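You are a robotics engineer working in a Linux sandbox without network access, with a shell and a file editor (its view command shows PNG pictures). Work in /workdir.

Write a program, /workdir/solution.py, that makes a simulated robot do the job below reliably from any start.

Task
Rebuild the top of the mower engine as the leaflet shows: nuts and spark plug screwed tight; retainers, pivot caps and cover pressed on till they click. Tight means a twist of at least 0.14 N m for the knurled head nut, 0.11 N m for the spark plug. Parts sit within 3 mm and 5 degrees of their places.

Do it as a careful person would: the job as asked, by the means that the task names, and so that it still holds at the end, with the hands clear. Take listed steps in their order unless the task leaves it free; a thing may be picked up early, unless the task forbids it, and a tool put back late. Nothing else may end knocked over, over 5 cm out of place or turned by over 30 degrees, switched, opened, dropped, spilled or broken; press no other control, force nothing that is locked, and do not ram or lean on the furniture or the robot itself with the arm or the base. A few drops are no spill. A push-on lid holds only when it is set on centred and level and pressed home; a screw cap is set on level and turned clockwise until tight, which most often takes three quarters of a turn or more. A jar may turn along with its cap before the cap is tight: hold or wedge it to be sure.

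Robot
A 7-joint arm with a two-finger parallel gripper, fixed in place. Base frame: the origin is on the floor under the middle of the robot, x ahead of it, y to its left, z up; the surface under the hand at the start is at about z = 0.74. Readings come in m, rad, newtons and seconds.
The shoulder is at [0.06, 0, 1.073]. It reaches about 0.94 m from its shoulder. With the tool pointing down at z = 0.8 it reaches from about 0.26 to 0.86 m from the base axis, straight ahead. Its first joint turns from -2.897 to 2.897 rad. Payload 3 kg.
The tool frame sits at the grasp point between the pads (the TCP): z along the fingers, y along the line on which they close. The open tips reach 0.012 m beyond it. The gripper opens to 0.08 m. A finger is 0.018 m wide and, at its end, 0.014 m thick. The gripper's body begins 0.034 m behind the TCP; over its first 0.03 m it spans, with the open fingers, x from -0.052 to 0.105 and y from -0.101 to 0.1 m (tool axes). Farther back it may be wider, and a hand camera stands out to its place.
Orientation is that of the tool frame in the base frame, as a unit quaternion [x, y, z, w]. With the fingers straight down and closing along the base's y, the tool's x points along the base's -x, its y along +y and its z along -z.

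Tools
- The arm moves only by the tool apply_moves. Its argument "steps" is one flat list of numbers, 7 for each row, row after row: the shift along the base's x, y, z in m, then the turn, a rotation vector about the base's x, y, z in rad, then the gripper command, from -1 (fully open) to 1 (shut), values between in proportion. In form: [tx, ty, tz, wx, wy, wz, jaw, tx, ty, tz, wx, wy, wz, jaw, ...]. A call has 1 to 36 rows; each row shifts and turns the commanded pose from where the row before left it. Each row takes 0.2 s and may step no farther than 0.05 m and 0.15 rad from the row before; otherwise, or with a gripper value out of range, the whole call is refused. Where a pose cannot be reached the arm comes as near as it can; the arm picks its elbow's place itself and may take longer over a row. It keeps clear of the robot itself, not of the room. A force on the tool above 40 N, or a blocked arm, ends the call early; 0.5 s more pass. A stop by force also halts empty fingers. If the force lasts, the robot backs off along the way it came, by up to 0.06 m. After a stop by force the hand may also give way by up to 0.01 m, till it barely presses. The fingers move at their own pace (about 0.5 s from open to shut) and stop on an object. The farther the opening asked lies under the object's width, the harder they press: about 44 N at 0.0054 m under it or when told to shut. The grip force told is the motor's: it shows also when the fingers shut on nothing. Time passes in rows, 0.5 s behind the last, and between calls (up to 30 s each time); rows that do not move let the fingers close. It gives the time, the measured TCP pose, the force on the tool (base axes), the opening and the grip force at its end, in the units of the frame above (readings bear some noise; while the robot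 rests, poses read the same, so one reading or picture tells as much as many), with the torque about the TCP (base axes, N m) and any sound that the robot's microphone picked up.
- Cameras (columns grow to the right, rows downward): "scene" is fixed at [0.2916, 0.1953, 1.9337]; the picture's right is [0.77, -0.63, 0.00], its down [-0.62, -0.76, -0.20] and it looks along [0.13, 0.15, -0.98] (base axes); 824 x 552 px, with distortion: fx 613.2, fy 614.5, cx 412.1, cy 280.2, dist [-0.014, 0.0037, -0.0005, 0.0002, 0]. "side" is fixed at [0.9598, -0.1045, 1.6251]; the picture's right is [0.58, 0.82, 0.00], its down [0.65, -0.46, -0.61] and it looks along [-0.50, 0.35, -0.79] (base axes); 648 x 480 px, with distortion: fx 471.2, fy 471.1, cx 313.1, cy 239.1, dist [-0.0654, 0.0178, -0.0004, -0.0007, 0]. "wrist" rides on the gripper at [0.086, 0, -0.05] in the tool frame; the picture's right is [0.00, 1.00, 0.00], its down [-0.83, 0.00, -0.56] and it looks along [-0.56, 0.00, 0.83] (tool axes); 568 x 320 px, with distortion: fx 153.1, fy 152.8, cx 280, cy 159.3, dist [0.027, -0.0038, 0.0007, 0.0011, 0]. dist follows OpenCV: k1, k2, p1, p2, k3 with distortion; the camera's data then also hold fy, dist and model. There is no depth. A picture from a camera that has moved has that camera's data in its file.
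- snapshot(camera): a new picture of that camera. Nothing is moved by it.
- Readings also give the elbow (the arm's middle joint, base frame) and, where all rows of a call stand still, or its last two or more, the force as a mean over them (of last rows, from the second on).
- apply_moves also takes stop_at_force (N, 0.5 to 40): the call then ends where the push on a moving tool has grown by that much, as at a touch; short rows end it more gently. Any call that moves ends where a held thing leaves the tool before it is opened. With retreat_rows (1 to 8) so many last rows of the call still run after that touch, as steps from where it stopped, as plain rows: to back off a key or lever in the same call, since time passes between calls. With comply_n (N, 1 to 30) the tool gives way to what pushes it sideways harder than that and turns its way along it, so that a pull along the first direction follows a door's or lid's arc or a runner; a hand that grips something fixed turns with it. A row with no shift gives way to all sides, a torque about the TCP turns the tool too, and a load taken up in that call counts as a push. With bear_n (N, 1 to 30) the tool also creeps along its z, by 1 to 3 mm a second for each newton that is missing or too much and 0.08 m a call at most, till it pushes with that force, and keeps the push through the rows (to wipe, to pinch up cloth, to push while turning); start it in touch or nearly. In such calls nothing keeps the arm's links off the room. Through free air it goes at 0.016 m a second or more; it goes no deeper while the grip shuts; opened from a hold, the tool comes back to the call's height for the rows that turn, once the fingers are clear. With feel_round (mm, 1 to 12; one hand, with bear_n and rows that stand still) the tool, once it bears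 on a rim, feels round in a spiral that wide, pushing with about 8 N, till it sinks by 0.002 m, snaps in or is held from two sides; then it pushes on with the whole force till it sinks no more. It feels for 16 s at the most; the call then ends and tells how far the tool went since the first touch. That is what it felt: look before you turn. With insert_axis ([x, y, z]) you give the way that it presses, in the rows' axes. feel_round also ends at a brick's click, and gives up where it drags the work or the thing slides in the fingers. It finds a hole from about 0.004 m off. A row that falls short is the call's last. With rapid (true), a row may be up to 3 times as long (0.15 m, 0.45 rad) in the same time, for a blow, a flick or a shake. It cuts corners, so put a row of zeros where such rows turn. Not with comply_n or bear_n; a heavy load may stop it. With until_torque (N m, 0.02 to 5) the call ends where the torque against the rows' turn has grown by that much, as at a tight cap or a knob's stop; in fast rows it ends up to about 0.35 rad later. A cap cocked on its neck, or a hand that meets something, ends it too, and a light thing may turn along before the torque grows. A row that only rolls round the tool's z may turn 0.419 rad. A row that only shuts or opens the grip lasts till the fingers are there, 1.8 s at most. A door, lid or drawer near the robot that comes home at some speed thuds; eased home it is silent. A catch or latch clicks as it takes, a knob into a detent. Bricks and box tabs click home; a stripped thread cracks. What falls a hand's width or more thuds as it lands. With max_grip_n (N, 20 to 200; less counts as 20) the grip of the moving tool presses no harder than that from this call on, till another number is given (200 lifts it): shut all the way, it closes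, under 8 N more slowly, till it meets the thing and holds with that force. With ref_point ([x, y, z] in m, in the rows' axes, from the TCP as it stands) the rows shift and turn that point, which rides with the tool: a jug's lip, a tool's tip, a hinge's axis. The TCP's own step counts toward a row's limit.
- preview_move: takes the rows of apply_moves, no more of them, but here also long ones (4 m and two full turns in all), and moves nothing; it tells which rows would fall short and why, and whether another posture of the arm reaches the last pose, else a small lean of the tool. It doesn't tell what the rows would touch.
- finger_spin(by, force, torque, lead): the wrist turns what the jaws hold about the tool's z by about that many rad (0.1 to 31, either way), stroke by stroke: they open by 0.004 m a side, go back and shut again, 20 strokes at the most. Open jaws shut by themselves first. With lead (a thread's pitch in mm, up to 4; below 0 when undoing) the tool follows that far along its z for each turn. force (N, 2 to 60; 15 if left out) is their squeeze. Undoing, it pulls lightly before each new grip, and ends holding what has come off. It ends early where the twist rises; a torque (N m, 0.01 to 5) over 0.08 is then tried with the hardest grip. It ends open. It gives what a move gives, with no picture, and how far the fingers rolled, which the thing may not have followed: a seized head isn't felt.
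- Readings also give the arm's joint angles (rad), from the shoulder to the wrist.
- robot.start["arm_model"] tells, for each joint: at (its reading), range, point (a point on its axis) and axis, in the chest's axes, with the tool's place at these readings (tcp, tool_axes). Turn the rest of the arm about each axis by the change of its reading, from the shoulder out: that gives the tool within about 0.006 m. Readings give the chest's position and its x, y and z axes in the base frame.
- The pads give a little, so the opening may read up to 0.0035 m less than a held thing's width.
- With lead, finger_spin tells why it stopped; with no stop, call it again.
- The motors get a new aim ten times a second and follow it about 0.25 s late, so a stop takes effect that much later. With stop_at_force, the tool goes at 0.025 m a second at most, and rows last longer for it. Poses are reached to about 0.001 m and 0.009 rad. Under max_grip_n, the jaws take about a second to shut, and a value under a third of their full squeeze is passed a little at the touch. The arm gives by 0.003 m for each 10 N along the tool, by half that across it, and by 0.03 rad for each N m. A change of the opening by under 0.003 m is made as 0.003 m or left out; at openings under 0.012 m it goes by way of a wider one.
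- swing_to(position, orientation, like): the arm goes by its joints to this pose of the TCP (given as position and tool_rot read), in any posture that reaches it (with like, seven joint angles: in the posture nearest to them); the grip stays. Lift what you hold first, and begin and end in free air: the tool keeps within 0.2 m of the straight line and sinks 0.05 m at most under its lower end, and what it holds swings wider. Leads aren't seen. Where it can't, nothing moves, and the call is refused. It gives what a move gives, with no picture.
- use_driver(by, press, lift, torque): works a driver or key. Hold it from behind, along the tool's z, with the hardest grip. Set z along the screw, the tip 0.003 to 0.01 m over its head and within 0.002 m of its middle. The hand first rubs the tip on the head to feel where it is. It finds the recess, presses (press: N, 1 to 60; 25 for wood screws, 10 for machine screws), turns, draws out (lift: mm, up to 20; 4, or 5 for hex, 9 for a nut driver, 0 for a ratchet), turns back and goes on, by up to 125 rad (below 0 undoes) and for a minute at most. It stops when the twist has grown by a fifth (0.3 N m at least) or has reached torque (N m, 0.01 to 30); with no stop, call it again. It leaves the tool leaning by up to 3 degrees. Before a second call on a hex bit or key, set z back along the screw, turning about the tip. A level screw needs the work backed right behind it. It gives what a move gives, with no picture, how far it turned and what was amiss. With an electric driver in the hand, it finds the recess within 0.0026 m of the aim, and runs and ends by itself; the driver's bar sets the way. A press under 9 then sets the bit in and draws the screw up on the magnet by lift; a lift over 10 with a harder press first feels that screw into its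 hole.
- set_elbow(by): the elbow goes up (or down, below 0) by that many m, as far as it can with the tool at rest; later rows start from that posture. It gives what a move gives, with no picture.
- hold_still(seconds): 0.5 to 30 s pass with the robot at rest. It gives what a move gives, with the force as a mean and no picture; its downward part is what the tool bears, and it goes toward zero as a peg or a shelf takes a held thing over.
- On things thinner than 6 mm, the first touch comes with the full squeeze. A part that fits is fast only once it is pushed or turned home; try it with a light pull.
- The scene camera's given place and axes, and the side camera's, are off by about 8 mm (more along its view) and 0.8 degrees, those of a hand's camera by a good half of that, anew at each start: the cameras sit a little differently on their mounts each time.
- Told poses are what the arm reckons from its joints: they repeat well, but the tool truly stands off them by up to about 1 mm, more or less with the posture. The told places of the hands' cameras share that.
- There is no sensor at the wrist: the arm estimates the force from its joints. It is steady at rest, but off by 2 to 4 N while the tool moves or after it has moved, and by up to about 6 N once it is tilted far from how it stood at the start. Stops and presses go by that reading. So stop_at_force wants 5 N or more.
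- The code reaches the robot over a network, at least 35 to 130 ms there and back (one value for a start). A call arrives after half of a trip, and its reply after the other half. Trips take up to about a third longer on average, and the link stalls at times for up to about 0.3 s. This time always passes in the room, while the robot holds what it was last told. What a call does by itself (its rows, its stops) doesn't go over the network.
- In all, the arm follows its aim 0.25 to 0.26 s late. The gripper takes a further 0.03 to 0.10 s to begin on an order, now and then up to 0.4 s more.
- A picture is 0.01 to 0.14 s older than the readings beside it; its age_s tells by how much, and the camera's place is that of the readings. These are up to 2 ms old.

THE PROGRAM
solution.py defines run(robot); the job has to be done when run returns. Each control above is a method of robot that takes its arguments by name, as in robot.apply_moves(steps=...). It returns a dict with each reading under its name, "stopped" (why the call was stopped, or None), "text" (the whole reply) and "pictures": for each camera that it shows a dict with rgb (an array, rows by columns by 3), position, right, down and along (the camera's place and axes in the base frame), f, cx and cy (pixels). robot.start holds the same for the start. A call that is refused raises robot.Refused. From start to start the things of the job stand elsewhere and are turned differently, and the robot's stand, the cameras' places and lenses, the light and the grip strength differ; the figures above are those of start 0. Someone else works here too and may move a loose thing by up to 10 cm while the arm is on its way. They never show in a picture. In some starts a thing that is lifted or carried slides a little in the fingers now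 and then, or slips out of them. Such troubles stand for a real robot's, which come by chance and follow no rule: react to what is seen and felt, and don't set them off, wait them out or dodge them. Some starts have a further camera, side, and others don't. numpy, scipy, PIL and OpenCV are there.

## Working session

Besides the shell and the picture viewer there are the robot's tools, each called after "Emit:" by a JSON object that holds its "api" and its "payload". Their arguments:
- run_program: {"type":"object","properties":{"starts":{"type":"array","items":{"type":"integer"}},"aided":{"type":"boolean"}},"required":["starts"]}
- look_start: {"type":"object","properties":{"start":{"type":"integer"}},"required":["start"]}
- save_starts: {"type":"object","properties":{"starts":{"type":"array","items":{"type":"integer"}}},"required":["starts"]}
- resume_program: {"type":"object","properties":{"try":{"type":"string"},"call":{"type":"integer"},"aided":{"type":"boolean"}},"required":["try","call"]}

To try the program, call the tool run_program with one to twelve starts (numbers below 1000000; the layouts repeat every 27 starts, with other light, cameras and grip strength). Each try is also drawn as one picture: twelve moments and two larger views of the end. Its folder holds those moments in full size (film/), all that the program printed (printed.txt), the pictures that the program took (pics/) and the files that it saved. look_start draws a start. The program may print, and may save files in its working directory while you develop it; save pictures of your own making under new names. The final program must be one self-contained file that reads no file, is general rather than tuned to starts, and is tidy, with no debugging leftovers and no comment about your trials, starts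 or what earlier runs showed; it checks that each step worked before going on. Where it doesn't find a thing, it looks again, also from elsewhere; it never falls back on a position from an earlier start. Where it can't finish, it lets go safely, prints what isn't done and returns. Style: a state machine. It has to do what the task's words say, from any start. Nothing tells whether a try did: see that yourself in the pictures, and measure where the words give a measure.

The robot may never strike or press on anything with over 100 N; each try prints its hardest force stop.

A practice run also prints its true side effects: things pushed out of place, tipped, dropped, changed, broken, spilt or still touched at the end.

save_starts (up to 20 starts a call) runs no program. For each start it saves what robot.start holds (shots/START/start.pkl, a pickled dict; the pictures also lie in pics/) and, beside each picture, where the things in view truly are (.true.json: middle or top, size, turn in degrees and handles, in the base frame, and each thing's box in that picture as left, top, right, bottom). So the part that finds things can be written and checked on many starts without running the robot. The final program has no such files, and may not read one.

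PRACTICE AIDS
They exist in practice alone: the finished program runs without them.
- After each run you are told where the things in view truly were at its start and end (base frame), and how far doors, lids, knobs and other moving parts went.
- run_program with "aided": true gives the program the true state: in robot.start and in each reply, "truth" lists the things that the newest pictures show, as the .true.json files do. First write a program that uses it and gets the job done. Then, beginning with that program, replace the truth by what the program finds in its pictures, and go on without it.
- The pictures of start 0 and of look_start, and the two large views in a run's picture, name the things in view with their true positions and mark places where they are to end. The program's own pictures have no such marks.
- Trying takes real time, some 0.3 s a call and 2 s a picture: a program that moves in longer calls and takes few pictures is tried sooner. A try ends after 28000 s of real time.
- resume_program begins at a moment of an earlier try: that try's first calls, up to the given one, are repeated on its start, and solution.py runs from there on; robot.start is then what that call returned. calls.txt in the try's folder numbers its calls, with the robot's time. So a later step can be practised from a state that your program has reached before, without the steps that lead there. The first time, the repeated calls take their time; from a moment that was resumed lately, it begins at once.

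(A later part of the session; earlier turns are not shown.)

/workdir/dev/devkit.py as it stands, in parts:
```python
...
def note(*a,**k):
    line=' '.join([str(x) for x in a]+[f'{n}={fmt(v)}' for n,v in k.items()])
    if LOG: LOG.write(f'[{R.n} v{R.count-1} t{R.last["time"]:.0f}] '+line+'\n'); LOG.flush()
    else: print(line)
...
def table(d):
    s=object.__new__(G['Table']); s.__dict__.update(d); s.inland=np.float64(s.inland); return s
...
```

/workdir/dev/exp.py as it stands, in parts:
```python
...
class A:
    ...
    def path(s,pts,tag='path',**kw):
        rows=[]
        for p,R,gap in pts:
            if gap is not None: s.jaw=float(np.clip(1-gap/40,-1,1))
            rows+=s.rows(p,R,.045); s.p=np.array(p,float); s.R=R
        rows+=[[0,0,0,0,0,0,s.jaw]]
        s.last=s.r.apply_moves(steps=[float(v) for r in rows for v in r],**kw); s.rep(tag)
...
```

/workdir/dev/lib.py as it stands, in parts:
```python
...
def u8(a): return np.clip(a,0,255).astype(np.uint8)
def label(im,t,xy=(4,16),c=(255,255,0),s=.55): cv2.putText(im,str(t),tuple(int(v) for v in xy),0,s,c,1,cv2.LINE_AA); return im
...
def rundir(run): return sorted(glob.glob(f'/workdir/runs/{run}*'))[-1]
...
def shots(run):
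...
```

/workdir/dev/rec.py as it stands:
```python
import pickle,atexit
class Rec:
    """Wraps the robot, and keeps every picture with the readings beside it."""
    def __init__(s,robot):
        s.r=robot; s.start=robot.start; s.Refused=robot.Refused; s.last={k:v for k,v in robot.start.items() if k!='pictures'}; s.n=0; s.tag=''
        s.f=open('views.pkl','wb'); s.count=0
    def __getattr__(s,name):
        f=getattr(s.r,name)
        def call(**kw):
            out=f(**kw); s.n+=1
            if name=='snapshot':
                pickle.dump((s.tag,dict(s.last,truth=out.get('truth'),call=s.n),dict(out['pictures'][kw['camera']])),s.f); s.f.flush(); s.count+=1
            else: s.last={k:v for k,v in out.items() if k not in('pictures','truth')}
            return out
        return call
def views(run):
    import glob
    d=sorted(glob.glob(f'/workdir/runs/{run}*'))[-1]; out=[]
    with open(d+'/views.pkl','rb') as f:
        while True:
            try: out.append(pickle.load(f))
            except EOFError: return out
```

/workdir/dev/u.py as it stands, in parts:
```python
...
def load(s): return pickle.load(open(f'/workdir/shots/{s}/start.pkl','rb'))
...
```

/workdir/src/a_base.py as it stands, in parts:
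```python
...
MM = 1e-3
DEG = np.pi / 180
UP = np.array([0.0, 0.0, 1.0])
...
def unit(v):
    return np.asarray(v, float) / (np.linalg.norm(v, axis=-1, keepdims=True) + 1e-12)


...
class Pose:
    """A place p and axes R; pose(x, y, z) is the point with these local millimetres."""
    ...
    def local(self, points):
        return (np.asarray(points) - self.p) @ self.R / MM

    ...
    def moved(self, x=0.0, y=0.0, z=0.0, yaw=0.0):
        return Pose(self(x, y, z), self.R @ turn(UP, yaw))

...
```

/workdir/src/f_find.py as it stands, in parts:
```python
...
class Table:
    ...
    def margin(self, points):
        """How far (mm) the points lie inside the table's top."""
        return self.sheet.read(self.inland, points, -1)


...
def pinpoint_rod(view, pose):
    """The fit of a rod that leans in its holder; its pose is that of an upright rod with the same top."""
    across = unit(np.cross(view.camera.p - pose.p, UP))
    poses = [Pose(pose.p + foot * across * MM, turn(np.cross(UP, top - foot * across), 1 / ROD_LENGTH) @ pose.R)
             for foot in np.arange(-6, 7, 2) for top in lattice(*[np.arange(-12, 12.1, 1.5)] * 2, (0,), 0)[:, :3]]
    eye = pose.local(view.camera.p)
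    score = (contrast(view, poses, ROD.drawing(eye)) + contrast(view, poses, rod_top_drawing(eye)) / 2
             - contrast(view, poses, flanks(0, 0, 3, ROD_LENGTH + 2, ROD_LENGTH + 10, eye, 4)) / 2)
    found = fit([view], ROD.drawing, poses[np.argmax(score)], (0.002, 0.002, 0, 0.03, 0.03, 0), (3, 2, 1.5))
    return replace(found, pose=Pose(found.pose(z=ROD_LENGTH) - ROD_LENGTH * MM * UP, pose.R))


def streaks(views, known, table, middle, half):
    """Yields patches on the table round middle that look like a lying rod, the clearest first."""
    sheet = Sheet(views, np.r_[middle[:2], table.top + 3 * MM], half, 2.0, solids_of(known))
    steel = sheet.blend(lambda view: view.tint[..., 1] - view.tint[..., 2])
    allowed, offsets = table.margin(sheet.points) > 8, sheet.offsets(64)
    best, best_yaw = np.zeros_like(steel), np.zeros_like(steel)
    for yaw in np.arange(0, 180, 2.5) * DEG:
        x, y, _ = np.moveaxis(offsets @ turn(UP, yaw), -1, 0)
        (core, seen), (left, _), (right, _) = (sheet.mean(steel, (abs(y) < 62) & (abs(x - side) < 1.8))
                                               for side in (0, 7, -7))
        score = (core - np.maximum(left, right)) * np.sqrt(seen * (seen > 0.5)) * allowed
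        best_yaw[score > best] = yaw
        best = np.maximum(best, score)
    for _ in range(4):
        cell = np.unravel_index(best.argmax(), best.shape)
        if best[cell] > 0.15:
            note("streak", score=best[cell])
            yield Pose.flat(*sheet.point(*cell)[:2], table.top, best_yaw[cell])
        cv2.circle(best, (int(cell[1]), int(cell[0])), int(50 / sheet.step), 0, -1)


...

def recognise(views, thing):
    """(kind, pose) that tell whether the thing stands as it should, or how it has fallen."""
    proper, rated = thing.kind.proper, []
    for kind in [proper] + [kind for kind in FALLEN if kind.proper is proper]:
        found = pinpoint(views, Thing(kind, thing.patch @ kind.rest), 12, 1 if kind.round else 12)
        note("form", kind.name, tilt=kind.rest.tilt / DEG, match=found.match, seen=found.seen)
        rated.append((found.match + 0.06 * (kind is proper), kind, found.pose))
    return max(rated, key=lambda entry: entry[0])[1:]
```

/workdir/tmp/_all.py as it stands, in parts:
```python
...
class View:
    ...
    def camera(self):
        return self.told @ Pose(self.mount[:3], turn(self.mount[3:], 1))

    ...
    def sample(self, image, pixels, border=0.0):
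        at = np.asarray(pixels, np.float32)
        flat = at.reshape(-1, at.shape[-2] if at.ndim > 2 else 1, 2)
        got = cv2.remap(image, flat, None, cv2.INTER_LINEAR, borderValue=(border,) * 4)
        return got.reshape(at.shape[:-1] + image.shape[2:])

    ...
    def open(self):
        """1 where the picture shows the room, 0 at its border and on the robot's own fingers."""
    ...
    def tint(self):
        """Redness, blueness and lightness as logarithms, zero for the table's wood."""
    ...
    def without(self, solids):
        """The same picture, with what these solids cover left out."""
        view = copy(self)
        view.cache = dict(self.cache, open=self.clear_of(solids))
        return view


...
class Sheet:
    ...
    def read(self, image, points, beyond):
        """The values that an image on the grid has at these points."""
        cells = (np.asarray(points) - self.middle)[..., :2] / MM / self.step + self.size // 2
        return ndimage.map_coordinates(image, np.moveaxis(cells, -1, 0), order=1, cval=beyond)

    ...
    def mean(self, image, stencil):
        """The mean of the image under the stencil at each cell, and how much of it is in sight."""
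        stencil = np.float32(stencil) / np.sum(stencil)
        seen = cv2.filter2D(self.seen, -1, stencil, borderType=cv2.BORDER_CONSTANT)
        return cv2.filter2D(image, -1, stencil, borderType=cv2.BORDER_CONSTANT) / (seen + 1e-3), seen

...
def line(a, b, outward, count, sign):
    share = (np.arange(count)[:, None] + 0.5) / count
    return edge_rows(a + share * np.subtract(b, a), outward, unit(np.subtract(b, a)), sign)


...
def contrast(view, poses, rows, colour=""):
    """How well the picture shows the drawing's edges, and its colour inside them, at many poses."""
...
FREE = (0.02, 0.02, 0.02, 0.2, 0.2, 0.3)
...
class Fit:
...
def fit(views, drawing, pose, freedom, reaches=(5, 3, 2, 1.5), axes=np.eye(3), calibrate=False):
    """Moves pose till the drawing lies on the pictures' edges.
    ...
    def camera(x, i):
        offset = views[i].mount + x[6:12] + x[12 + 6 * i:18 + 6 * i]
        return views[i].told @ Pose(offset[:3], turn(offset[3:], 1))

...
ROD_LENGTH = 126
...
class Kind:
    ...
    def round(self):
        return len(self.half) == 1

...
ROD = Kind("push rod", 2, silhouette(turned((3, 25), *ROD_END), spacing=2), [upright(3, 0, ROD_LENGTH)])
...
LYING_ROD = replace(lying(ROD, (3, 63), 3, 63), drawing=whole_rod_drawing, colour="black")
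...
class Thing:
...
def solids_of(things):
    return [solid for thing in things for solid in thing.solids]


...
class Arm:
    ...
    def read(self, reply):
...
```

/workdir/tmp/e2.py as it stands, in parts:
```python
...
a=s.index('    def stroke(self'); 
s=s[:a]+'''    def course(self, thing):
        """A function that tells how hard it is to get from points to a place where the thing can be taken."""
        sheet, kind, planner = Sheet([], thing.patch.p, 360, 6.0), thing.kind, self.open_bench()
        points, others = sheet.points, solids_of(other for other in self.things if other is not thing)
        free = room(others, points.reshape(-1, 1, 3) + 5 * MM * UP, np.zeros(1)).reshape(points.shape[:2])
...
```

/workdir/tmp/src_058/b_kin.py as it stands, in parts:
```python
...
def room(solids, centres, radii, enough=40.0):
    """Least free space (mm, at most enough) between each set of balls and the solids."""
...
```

```bash
cd /workdir; cat > tmp/m10.py <<'EOF'
import sys; sys.path.insert(0,'/workdir/dev')
from lib import *
rows=[]
for s,idx in ((0,(17,18,19,20)),(0,(28,29,30,31)),(10,(17,18,19,20)),(14,(21,22,25,26)),(5,(27,28,29,30))):
    S=shots(f'059_start{s}')
    rows.append(np.hstack([label(cv2.resize(u8(S[i].rgb[:,60:508]),None,fx=.95,fy=.95),f'{s} v{i}') for i in idx]))
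cv2.imwrite('/workdir/tmp/a.png',np.vstack(rows)[...,::-1])
EOF
python tmp/m10.py
```

```text
(no output)
```

View /workdir/tmp/a.png

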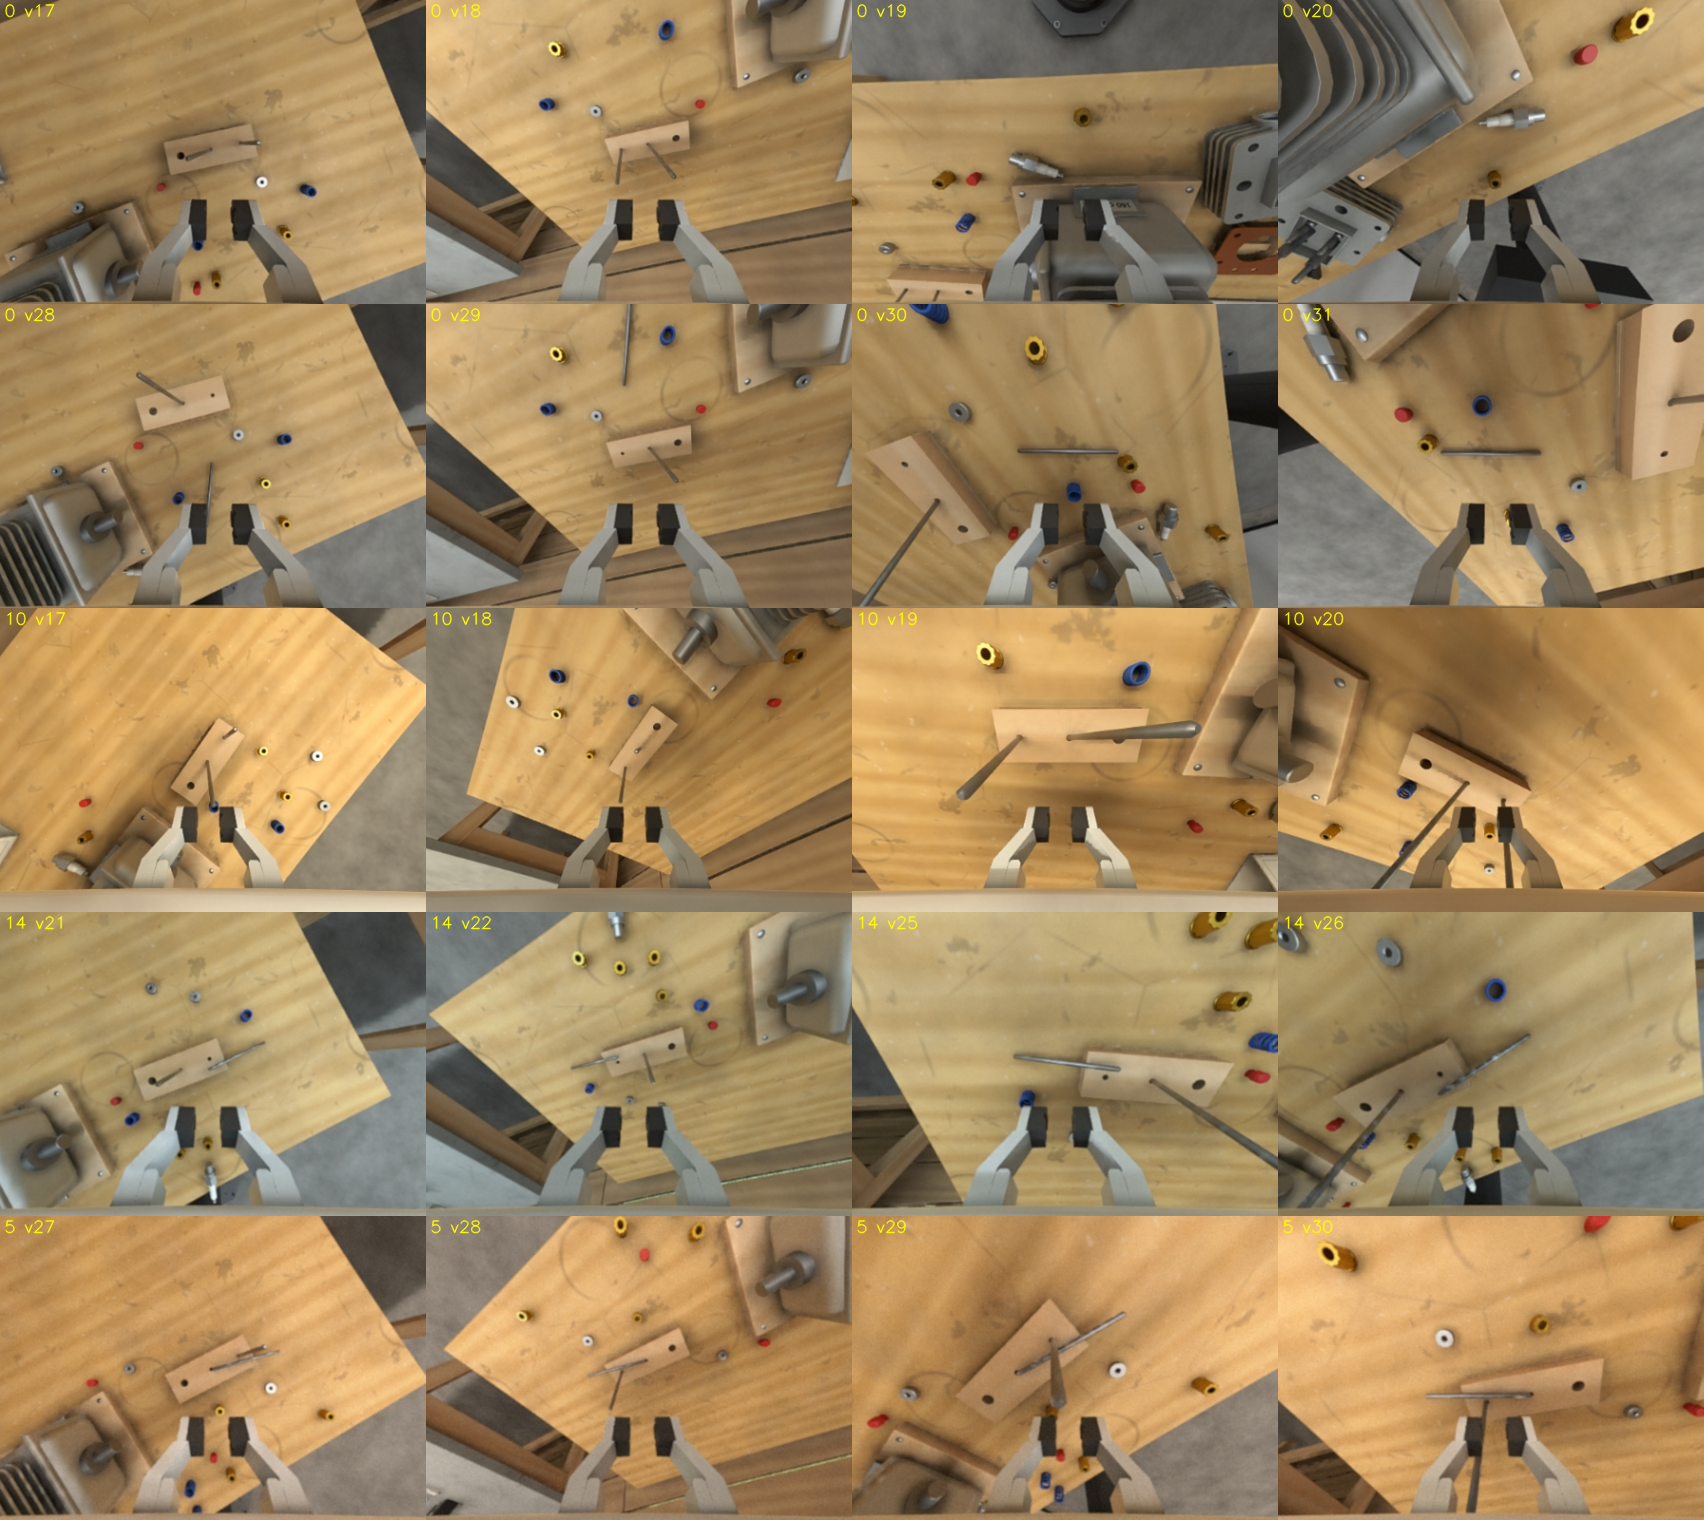

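```bash
cd /workdir; cat > tmp/m11.py <<'EOF'
import sys; sys.path.insert(0,'/workdir/dev')
from lib import *
rows=[]
def ridge(view):
    steel = cv2.GaussianBlur(view.tint[..., 1] - 0.6*view.tint[..., 2],(0,0),0.7)
    return cv2.morphologyEx(steel, cv2.MORPH_TOPHAT, np.ones((9, 9))) * view.open
for s,idx in ((0,(17,18,30,31)),(10,(17,18,19,20)),(14,(21,22,25,26)),(5,(27,28,29,30))):
    S=shots(f'059_start{s}'); r=[]
    for i in idx:
        R=ridge(S[i]); im=np.dstack([u8(R*500)]*3)
        L=cv2.HoughLinesP(np.uint8(R>0.15),1,DEG,18,minLineLength=18,maxLineGap=3)
        for l in L[:,0] if L.ndim==3 else L: cv2.line(im,tuple(map(int,l[:2])),tuple(map(int,l[2:])),(255,0,0),1)
        r.append(label(im[:,60:508].copy(),f'{s} v{i} {len(L)}'))
    rows.append(np.hstack(r))
cv2.imwrite('/workdir/tmp/a.png',np.vstack(rows)[...,::-1])
EOF
python tmp/m11.py
```

```text
(no output)
```

View /workdir/tmp/a.png

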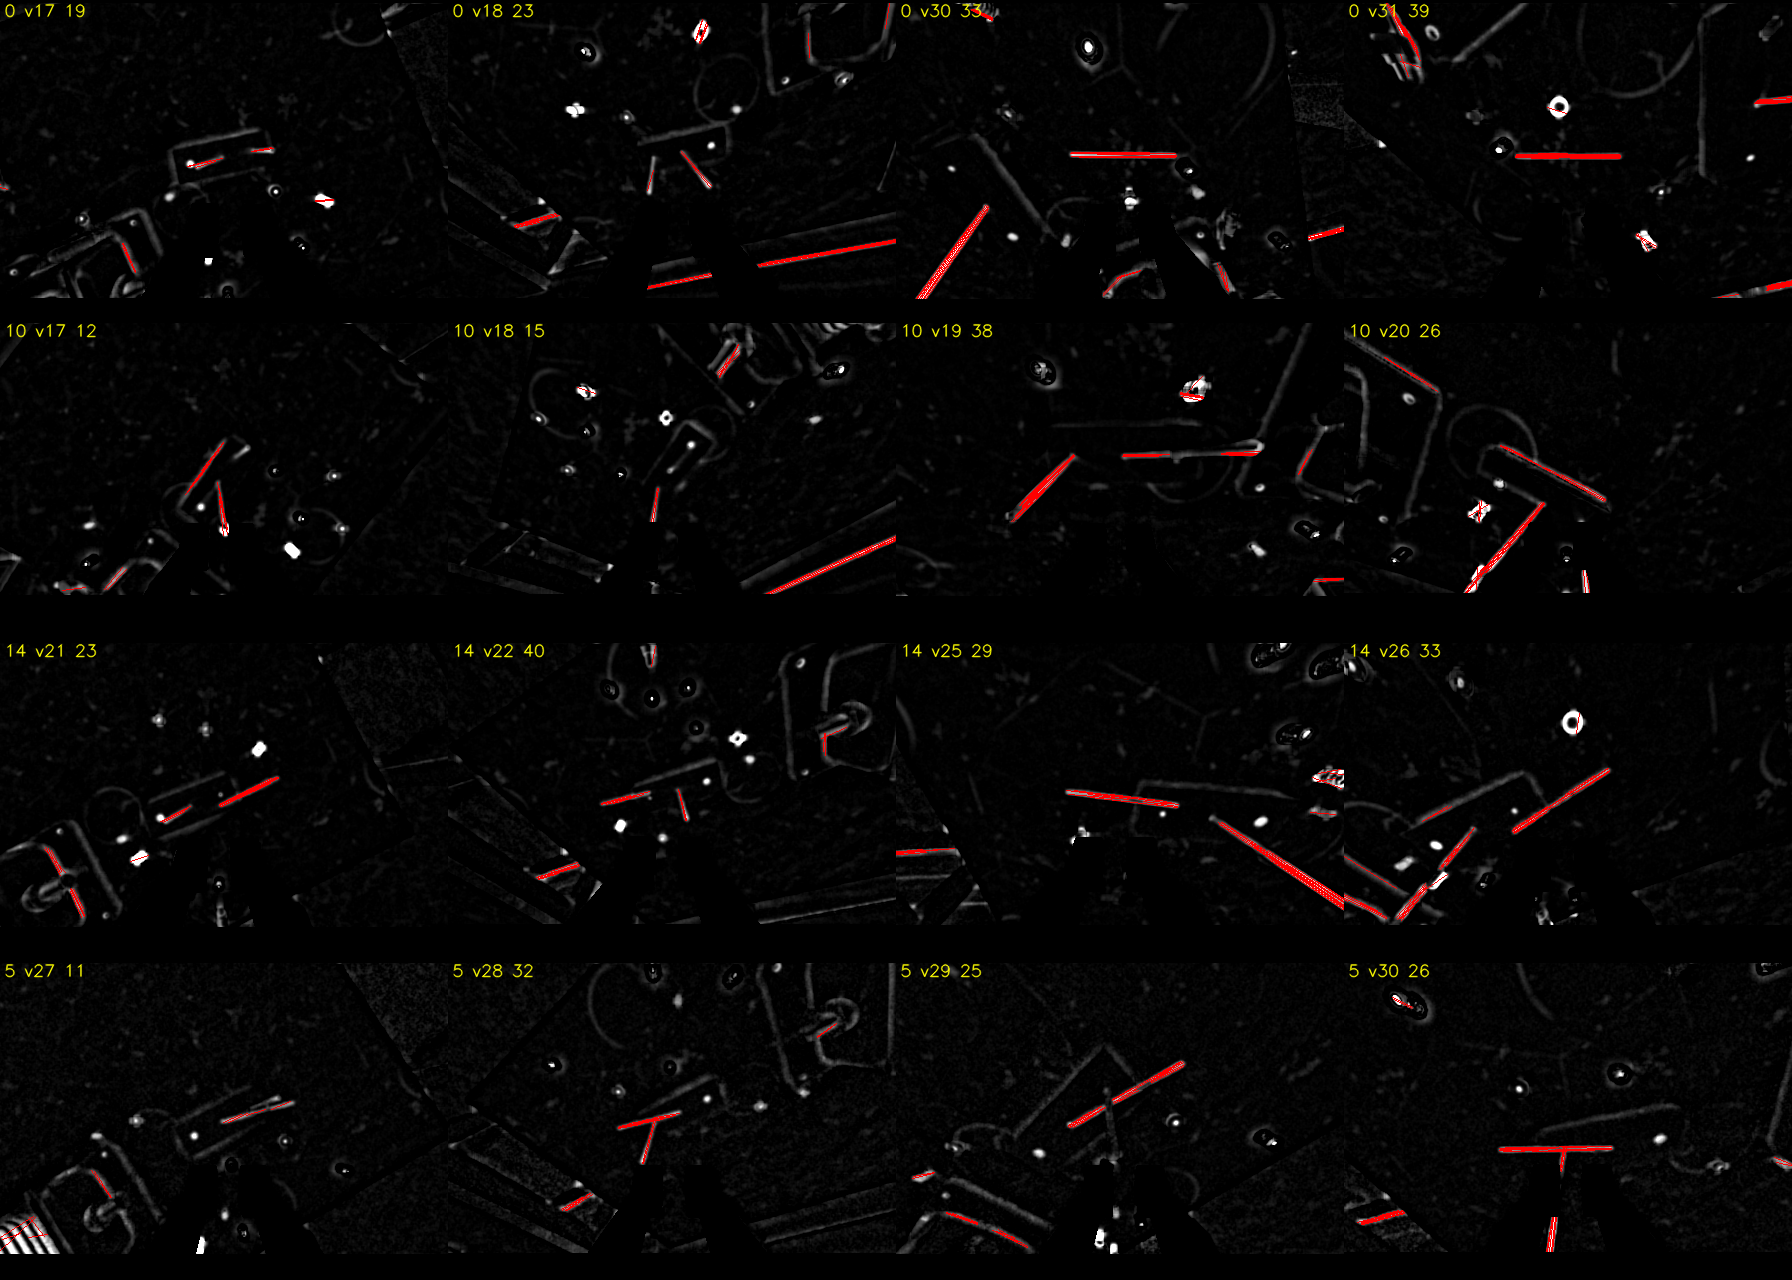

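```bash
cd /workdir; grep -n "def room" -A22 src/b_kin.py; cat > tmp/e9.py <<'EOF'
import sys,re; sys.path.insert(0,'/workdir/dev')
from ed import *
s=open('/workdir/src/f_find.py').read()
a=s.index('def streaks('); b=s.index('def recognise(')
s=s[:a]+'''def rod_guesses(views, known, table):
    """Yields rods, the likeliest first, that would account for thin lines in several pictures."""
    ridges, rays, ends = {}, {}, [np.zeros((0, 2, 3))]
    for view in views:
        steel = cv2.GaussianBlur(view.tint @ np.float32([0, 1, -0.6]), (0, 0), 0.7)
        ridges[view] = np.minimum(cv2.morphologyEx(steel, cv2.MORPH_TOPHAT, np.ones((9, 9))) / 0.3, 1) * view.open
        lines = cv2.HoughLinesP(np.uint8(ridges[view] > 0.5), 1, DEG, 18, minLineLength=18, maxLineGap=3)
        if lines is not None:
            rays[view] = view.rays(lines).reshape(-1, 2, 3)
    for a, b in itertools.permutations(rays, 2):
        planes = np.cross(rays[b][:, 0], rays[b][:, 1])
        depths = planes @ (b.camera.p - a.camera.p) / (rays[a] @ planes.T + 1e-12)
        pairs = (a.camera.p + rays[a][:, None] * np.moveaxis(depths, 2, 1)[..., None]).reshape(-1, 2, 3)
        ends.append(pairs[(abs(np.linalg.norm(pairs[:, 1] - pairs[:, 0], axis=1) / MM - 100) < 38)
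                          & (abs((pairs[..., 2] - table.top) / MM - 140) < 146).all(1)
                          & (table.margin(pairs.mean(1)) > 0)])
    ends = np.vstack([np.vstack(ends), np.vstack(ends)[:, ::-1]])
    points = ends[:, :1] + unit(ends[:, 1:] - ends[:, :1]) * np.linspace(0, ROD_LENGTH, 21)[:, None] * MM
    points = points[room(solids_of(known), points[:, 7:14], np.zeros(1)) > -2][:30000] if len(points) else points
    if len(points):
        pixels = {view: view.pixels(points) for view in views}
        score = (sum(view.sample(ridges[view], pixels[view]).mean(1) for view in views)
                 / (sum(view.sample(view.open, pixels[view]).mean(1) for view in views) + 1))
        while score.max() > 0.35:
            best = points[score.argmax()]
            note("rod guess", score=score.max())
            yield rod_between(*sorted(best[[0, -1]], key=lambda end: end[2]))
            score[np.linalg.norm(points[:, 10] - best[10], axis=1) < 20 * MM] = 0


def rod_between(low, high):
    """The rod, standing or lying, that has these ends."""
    axis = unit(high - low)
    across = unit(np.cross(UP, axis) + [1e-9, 0, 0])
    return Thing(ROD if axis[2] > 0.75 else LYING_ROD, Pose(low, np.c_[across, np.cross(axis, across), axis]))


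def fit_rod(views, rod, freedom):
    """The fit of a rod that may show lighter or darker than what is behind it."""
    drawings = [ROD.drawing] if rod.kind is ROD else [partial(whole_rod_drawing, sign=sign) for sign in (0, 1)]
    poses = [rod.pose.moved(x, 0, z) for x in np.arange(-6, 7, 1.5) for z in range(-14, 15, 2)]
    pose = poses[np.argmax(sum(contrast(view, poses, drawings[0](rod.pose.local(view.camera.p))) for view in views))]
    return max((fit(views, drawing, pose, freedom, (4, 3, 2, 1.5, 1.5)) for drawing in drawings),
               key=lambda found: found.match)


'''+s[b:]
s=s.replace('''    return replace(found, pose=Pose(found.pose(z=ROD_LENGTH) - ROD_LENGTH * MM * UP, pose.R))''','''    return replace(found, pose=Pose(found.pose(z=ROD_LENGTH), pose.R).moved(z=-ROD_LENGTH))''')
s=s.replace('''"""The fit of a rod that leans in its holder; its pose is that of an upright rod with the same top."""''','''"""The fit of a rod that stands loosely in its holder; one picture tells only where its top is."""''')
open('/workdir/src/f_find.py','w').write(s)
EOF
python tmp/e9.py; cat > tmp/m12.py <<'EOF'
import sys,time; sys.path.insert(0,'/workdir/dev')
import lib
from lib import *
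np.set_printoptions(precision=2,suppress=True,linewidth=200)
cases=[('058',0,(17,18,19,20)),('058',0,(22,23,24,25)),('058',3,(20,21,22,23)),('058',10,(23,24,25,26)),('058',14,(18,19,22,23)),('058',14,(30,31,32,33)),('058',19,(20,21,22,23)),
('059',0,(17,18,25,26)),('059',0,(28,29,30,31)),('059',10,(17,18,19,20)),('059',14,(21,22,25,26)),('059',5,(27,28,29,30)),('059',5,(39,40,41,42))]
for r,s,idx in cases:
    S=shots(f'{r}_start{s}'); v=S[idx[0]]
    cks=sorted(glob.glob(rundir(f'{r}_start{s}')+'/ck/*')); ck=[c for c in cks if int(os.path.basename(c)[:4])<=v.call][-1]; job=pickle.load(open(ck,'rb'))
    known=job.things; known.remove(job.loose[-1])
    T=[job.deck.local(np.array(x['centre'])).round().tolist() for i in idx for x in S[i].truth or [] if x['name']=='push rod']
    print(r,s,sorted(set(map(tuple,T))))
    for sel in (idx[:2],idx):
        vs=[S[i].without(solids_of(t for t in known if t in job.loose)) for i in sel]; t0=time.time()
        sc=[]; lib.note=lambda *a,**k: sc.append(k['score'])
        for g in itertools.islice(rod_guesses(vs,known,job.table),3):
            f=fit_rod(vs,g,FREE)
            print('   ',len(sel),'%.2f'%sc[-1],'stand' if g.kind is ROD else 'lie',job.deck.local(g.pose(z=63)).round(),'->%.2f seen %.2f'%(f.match,f.seen),job.deck.local(f.pose(z=63)).round(1),'tilt %.0f'%(f.pose.tilt/DEG),'t %.1f'%(time.time()-t0))
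EOF
python tmp/m12.py
```

```text
143:def room(solids, centres, radii, enough=40.0):
144-    """Least free space (mm, at most enough) between each set of balls and the solids."""
145-    least = np.full(len(centres), enough)
146-    low, high = centres.min((0, 1)), centres.max((0, 1))
147-    for solid in solids:
148-        nearest = np.clip(solid.pose.p, low, high)
149-        if np.linalg.norm(nearest - solid.pose.p) / MM < solid.reach + radii.max() + enough:
150-            least = np.minimum(least, (solid.distance(centres) - radii).min(1))
151-    return least
152-
153-
058 0 [(278.0, 140.0, -133.0), (346.0, 128.0, -92.0)]
    2 0.61 lie [ 280.  141. -131.] ->0.77 seen 0.87 [ 279.1  139.9 -132. ] tilt 90 t 0.2
    2 0.48 lie [ 258.  142. -128.] ->0.86 seen 0.82 [ 279.   138.4 -131.5] tilt 89 t 0.2
    2 0.45 lie [ 297.  137. -120.] ->0.89 seen 0.81 [ 279.   138.4 -131.5] tilt 90 t 0.3
    4 0.70 lie [ 280.  141. -131.] ->0.83 seen 0.84 [ 278.8  139.8 -132.4] tilt 90 t 0.3
    4 0.58 lie [ 306.  140. -132.] ->0.62 seen 0.83 [ 283.3  140.5 -134.2] tilt 88 t 0.4
    4 0.57 lie [ 256.  142. -132.] ->0.60 seen 0.98 [ 272.9  140.1 -132.5] tilt 90 t 0.5
058 0 [(278.0, 139.0, -133.0), (302.0, -49.0, -157.0)]
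    2 0.56 lie [ 304.  -48. -157.] ->0.65 seen 0.68 [ 304.6  -47.1 -165.9] tilt 79 t 0.2
    2 0.50 lie [144.  32.  33.] ->0.64 seen 0.67 [131.1  38.3  25.5] tilt 59 t 0.2
    2 0.48 lie [ 301.  -48. -136.] ->0.73 seen 0.65 [ 304.7  -48.  -160. ] tilt 86 t 0.2
    4 0.73 lie [ 302.  -49. -157.] ->0.67 seen 0.82 [ 301.5  -48.2 -157.8] tilt 92 t 0.3
    4 0.61 lie [ 301.  -26. -155.] ->0.59 seen 0.85 [ 302.6  -39.9 -156.3] tilt 90 t 0.4
    4 0.60 lie [ 300.  -74. -160.] ->0.64 seen 0.80 [ 302.2  -52.4 -156.3] tilt 90 t 0.5
058 3 [(250.0, 61.0, -92.0), (283.0, -17.0, -144.0)]
    2 0.62 lie [ 280.  -20. -141.] ->0.76 seen 0.99 [ 281.8  -16.9 -144.5] tilt 77 t 0.2
    2 0.58 lie [-129.   27. -156.] ->0.65 seen 0.90 [-137.5   38.1 -162.7] tilt 90 t 0.2
    2 0.55 lie [-132.   50. -159.] ->0.55 seen 1.00 [-122.9   43.9 -150.8] tilt 75 t 0.3
    4 0.74 lie [ 281.  -16. -143.] ->0.75 seen 1.00 [ 282.   -17.  -144.2] tilt 78 t 0.3
    4 0.61 lie [ 268.  -51. -151.] ->0.50 seen 0.89 [ 274.2  -36.7 -147.3] tilt 75 t 0.4
    4 0.58 lie [-129.   27. -156.] ->0.65 seen 0.45 [-137.5   38.1 -162.7] tilt 90 t 0.5
058 10 [(261.0, 59.0, -92.0), (272.0, 52.0, -133.0)]
    2 0.55 lie [ 273.   47. -133.] ->0.79 seen 0.91 [ 273.1   51.6 -133.5] tilt 91 t 0.1
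    2 0.43 lie [ 273.   24. -137.] ->0.50 seen 0.90 [ 272.3   41.6 -133.3] tilt 90 t 0.2
    4 0.68 lie [ 273.   53. -133.] ->0.84 seen 0.93 [ 273.2   51.5 -132.9] tilt 90 t 0.3
    4 0.50 lie [ 273.   25. -134.] ->0.56 seen 0.93 [ 272.7   44.  -133. ] tilt 90 t 0.4
    4 0.39 lie [ 270.   -6. -137.] ->0.42 seen 0.88 [ 270.1   16.2 -135.4] tilt 87 t 0.5
058 14 [(324.0, 15.0, -133.0), (382.0, 18.0, -92.0)]
    2 0.55 lie [ 324.   15. -134.] ->0.68 seen 0.94 [ 324.4   14.7 -134.1] tilt 88 t 0.2
    2 0.49 lie [ 301.   22. -135.] ->0.55 seen 0.88 [ 307.5   21.9 -137.3] tilt 83 t 0.2
    2 0.40 lie [ -71.  105. -136.] ->0.37 seen 0.99 [ -59.6  105.6 -130.6] tilt 71 t 0.2
    4 0.62 lie [ 324.   15. -137.] ->0.62 seen 0.89 [ 324.2   15.8 -136.1] tilt 87 t 0.3
    4 0.54 stand [383.  19. -88.] ->0.87 seen 0.33 [383.3  18.9 -86.4] tilt 5 t 0.4
    4 0.53 lie [ 301.   24. -133.] ->0.53 seen 0.87 [ 307.6   21.4 -134.4] tilt 92 t 0.5
058 14 [(329.0, 14.0, -133.0), (365.0, 123.0, -157.0)]
    2 0.61 lie [ 363.  125. -159.] ->0.81 seen 1.00 [ 365.   127.8 -166.2] tilt 86 t 0.1
    2 0.58 lie [ 331.   13. -132.] ->0.82 seen 1.00 [ 329.5   13.9 -135. ] tilt 89 t 0.2
    2 0.53 lie [ 381.  110. -160.] ->0.76 seen 1.00 [ 363.7  124.4 -160.8] tilt 90 t 0.2
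    4 0.77 lie [ 365.  124. -161.] ->0.70 seen 1.00 [ 365.3  124.3 -160.6] tilt 93 t 0.3
    4 0.64 lie [ 324.   17. -136.] ->0.81 seen 0.92 [ 329.4   13.9 -133.4] tilt 90 t 0.4
    4 0.64 lie [ 379.  110. -158.] ->0.77 seen 1.00 [ 365.   124.6 -157.7] tilt 89 t 0.5
058 19 [(281.0, 179.0, -92.0), (285.0, 43.0, -157.0)]
    2 0.58 lie [ 286.   45. -162.] ->0.78 seen 0.79 [ 284.9   43.  -158.2] tilt 88 t 0.1
    2 0.56 lie [ 284.   50. -138.] ->0.78 seen 0.79 [ 284.9   43.1 -158.2] tilt 87 t 0.2
    2 0.49 lie [ 281.   20. -151.] ->0.60 seen 0.80 [ 285.9   40.5 -160.8] tilt 95 t 0.2
    4 0.76 lie [ 286.   44. -159.] ->0.84 seen 0.90 [ 285.2   42.8 -156.5] tilt 90 t 0.3
    4 0.62 lie [ 283.   19. -159.] ->0.61 seen 0.89 [ 284.8   40.8 -156.7] tilt 90 t 0.4
    4 0.61 lie [ 290.   73. -158.] ->0.51 seen 0.91 [ 286.    54.8 -159.1] tilt 93 t 0.5
059 0 [(278.0, 141.0, -82.0), (342.0, 131.0, -92.0)]
    2 0.47 stand [279. 141. -80.] ->0.94 seen 1.00 [278.3 141.5 -81.7] tilt 13 t 0.1
    2 0.41 stand [271. 142. -49.] ->0.83 seen 1.00 [275.9 141.6 -71.9] tilt 13 t 0.2
    2 0.37 lie [190. 164.  56.] ->0.39 seen 0.77 [205.2 162.5  58.6] tilt 86 t 0.2
    4 0.53 stand [279. 142. -81.] ->0.88 seen 0.72 [282.3 141.8 -99. ] tilt 13 t 0.3
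    4 0.44 stand [271. 142. -49.] ->0.83 seen 0.56 [275.3 141.6 -68.9] tilt 13 t 0.3
    4 0.37 lie [190. 164.  56.] ->0.39 seen 0.38 [205.2 162.5  58.6] tilt 86 t 0.4
059 0 [(258.0, -32.0, -157.0), (276.0, 141.0, -82.0)]
    2 0.55 stand [273. 141. -69.] ->0.98 seen 1.00 [276.1 140.5 -81.7] tilt 13 t 0.1
    2 0.49 lie [ 261.  -25. -128.] ->0.44 seen 0.89 [ 264.8  -17.6 -155.6] tilt 50 t 0.2
    2 0.46 lie [138.  14.   5.] ->0.53 seen 0.68 [130.1  17.9  -1.9] tilt 57 t 0.2
    4 0.72 lie [ 258.  -31. -158.] ->0.59 seen 0.75 [ 256.2  -30.4 -157.6] tilt 89 t 0.3
    4 0.66 stand [276. 139. -77.] ->0.94 seen 0.79 [279.6 141.1 -97.8] tilt 13 t 0.4
    4 0.65 lie [ 247.  -50. -161.] ->0.59 seen 0.71 [ 253.5  -33.8 -158.6] tilt 88 t 0.4
059 10 [(250.0, 47.0, -84.0), (319.0, 63.0, -91.0)]
    2 0.36 lie [148.  80.  87.] ->0.53 seen 0.28 [162.8  82.   88.7] tilt 87 t 0.1
    4 0.55 stand [250.  45. -79.] ->0.91 seen 0.85 [253.9  48.8 -95.8] tilt 24 t 0.2
    4 0.53 stand [255.  51. -98.] ->0.93 seen 0.89 [ 256.    51.1 -102.4] tilt 24 t 0.3
    4 0.46 stand [ 260.   56. -119.] ->0.91 seen 0.90 [ 256.1   51.  -102.7] tilt 24 t 0.3
059 14 [(319.0, 21.0, -92.0), (427.0, -2.0, -141.0)]
    2 0.52 lie [ 433.   -1. -147.] ->0.63 seen 1.00 [ 427.2   -1.2 -141.6] tilt 75 t 0.1
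    2 0.46 lie [ 410.    1. -137.] ->0.63 seen 1.00 [ 425.6   -3.  -146.9] tilt 70 t 0.2
    2 0.42 lie [ 458.   -3. -152.] ->0.43 seen 1.00 [ 443.4   -1.3 -149.9] tilt 78 t 0.2
    4 0.67 lie [ 427.   -1. -145.] ->0.69 seen 1.00 [ 427.    -1.6 -140.4] tilt 74 t 0.3
    4 0.54 lie [ 408.   -1. -137.] ->0.67 seen 1.00 [ 427.    -1.6 -140.5] tilt 74 t 0.4
    4 0.53 lie [ 455.   -2. -152.] ->0.43 seen 1.00 [ 440.    -2.  -152.5] tilt 74 t 0.5
059 5 [(371.0, 23.0, -92.0), (374.0, 10.0, -133.0)]
    2 0.39 lie [ 369.    9. -134.] ->0.77 seen 0.87 [ 370.    11.5 -129.5] tilt 93 t 0.1
    4 0.67 lie [ 372.   11. -134.] ->0.69 seen 0.89 [ 370.3   11.4 -133.7] tilt 90 t 0.3
    4 0.47 lie [142. -15.  28.] ->0.41 seen 0.13 [139.6  -1.4  23.4] tilt 62 t 0.4
    4 0.44 lie [130.  -1.  18.] ->0.58 seen 0.16 [133.8   4.1  17.9] tilt 61 t 0.4
059 5 [(323.0, -136.0, -157.0), (379.0, 8.0, -133.0)]
    2 0.59 lie [ 322. -128. -153.] ->0.70 seen 0.94 [ 323.5 -135.7 -159.3] tilt 88 t 0.1
    2 0.58 lie [ 373.   10. -134.] ->0.82 seen 1.00 [ 374.7    6.8 -127.7] tilt 89 t 0.2
    2 0.50 stand [ 282. -114.   32.] ->0.63 seen 0.61 [ 280.9 -116.9   28.4] tilt 30 t 0.2
    4 0.76 lie [ 324. -136. -160.] ->0.76 seen 0.97 [ 323.2 -135.8 -157.1] tilt 90 t 0.3
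    4 0.64 lie [ 377.    9. -135.] ->0.56 seen 1.00 [ 375.2    9.5 -137.7] tilt 92 t 0.4
    4 0.62 lie [ 320. -115. -160.] ->0.69 seen 0.98 [ 324.1 -136.2 -158.5] tilt 93 t 0.5
```

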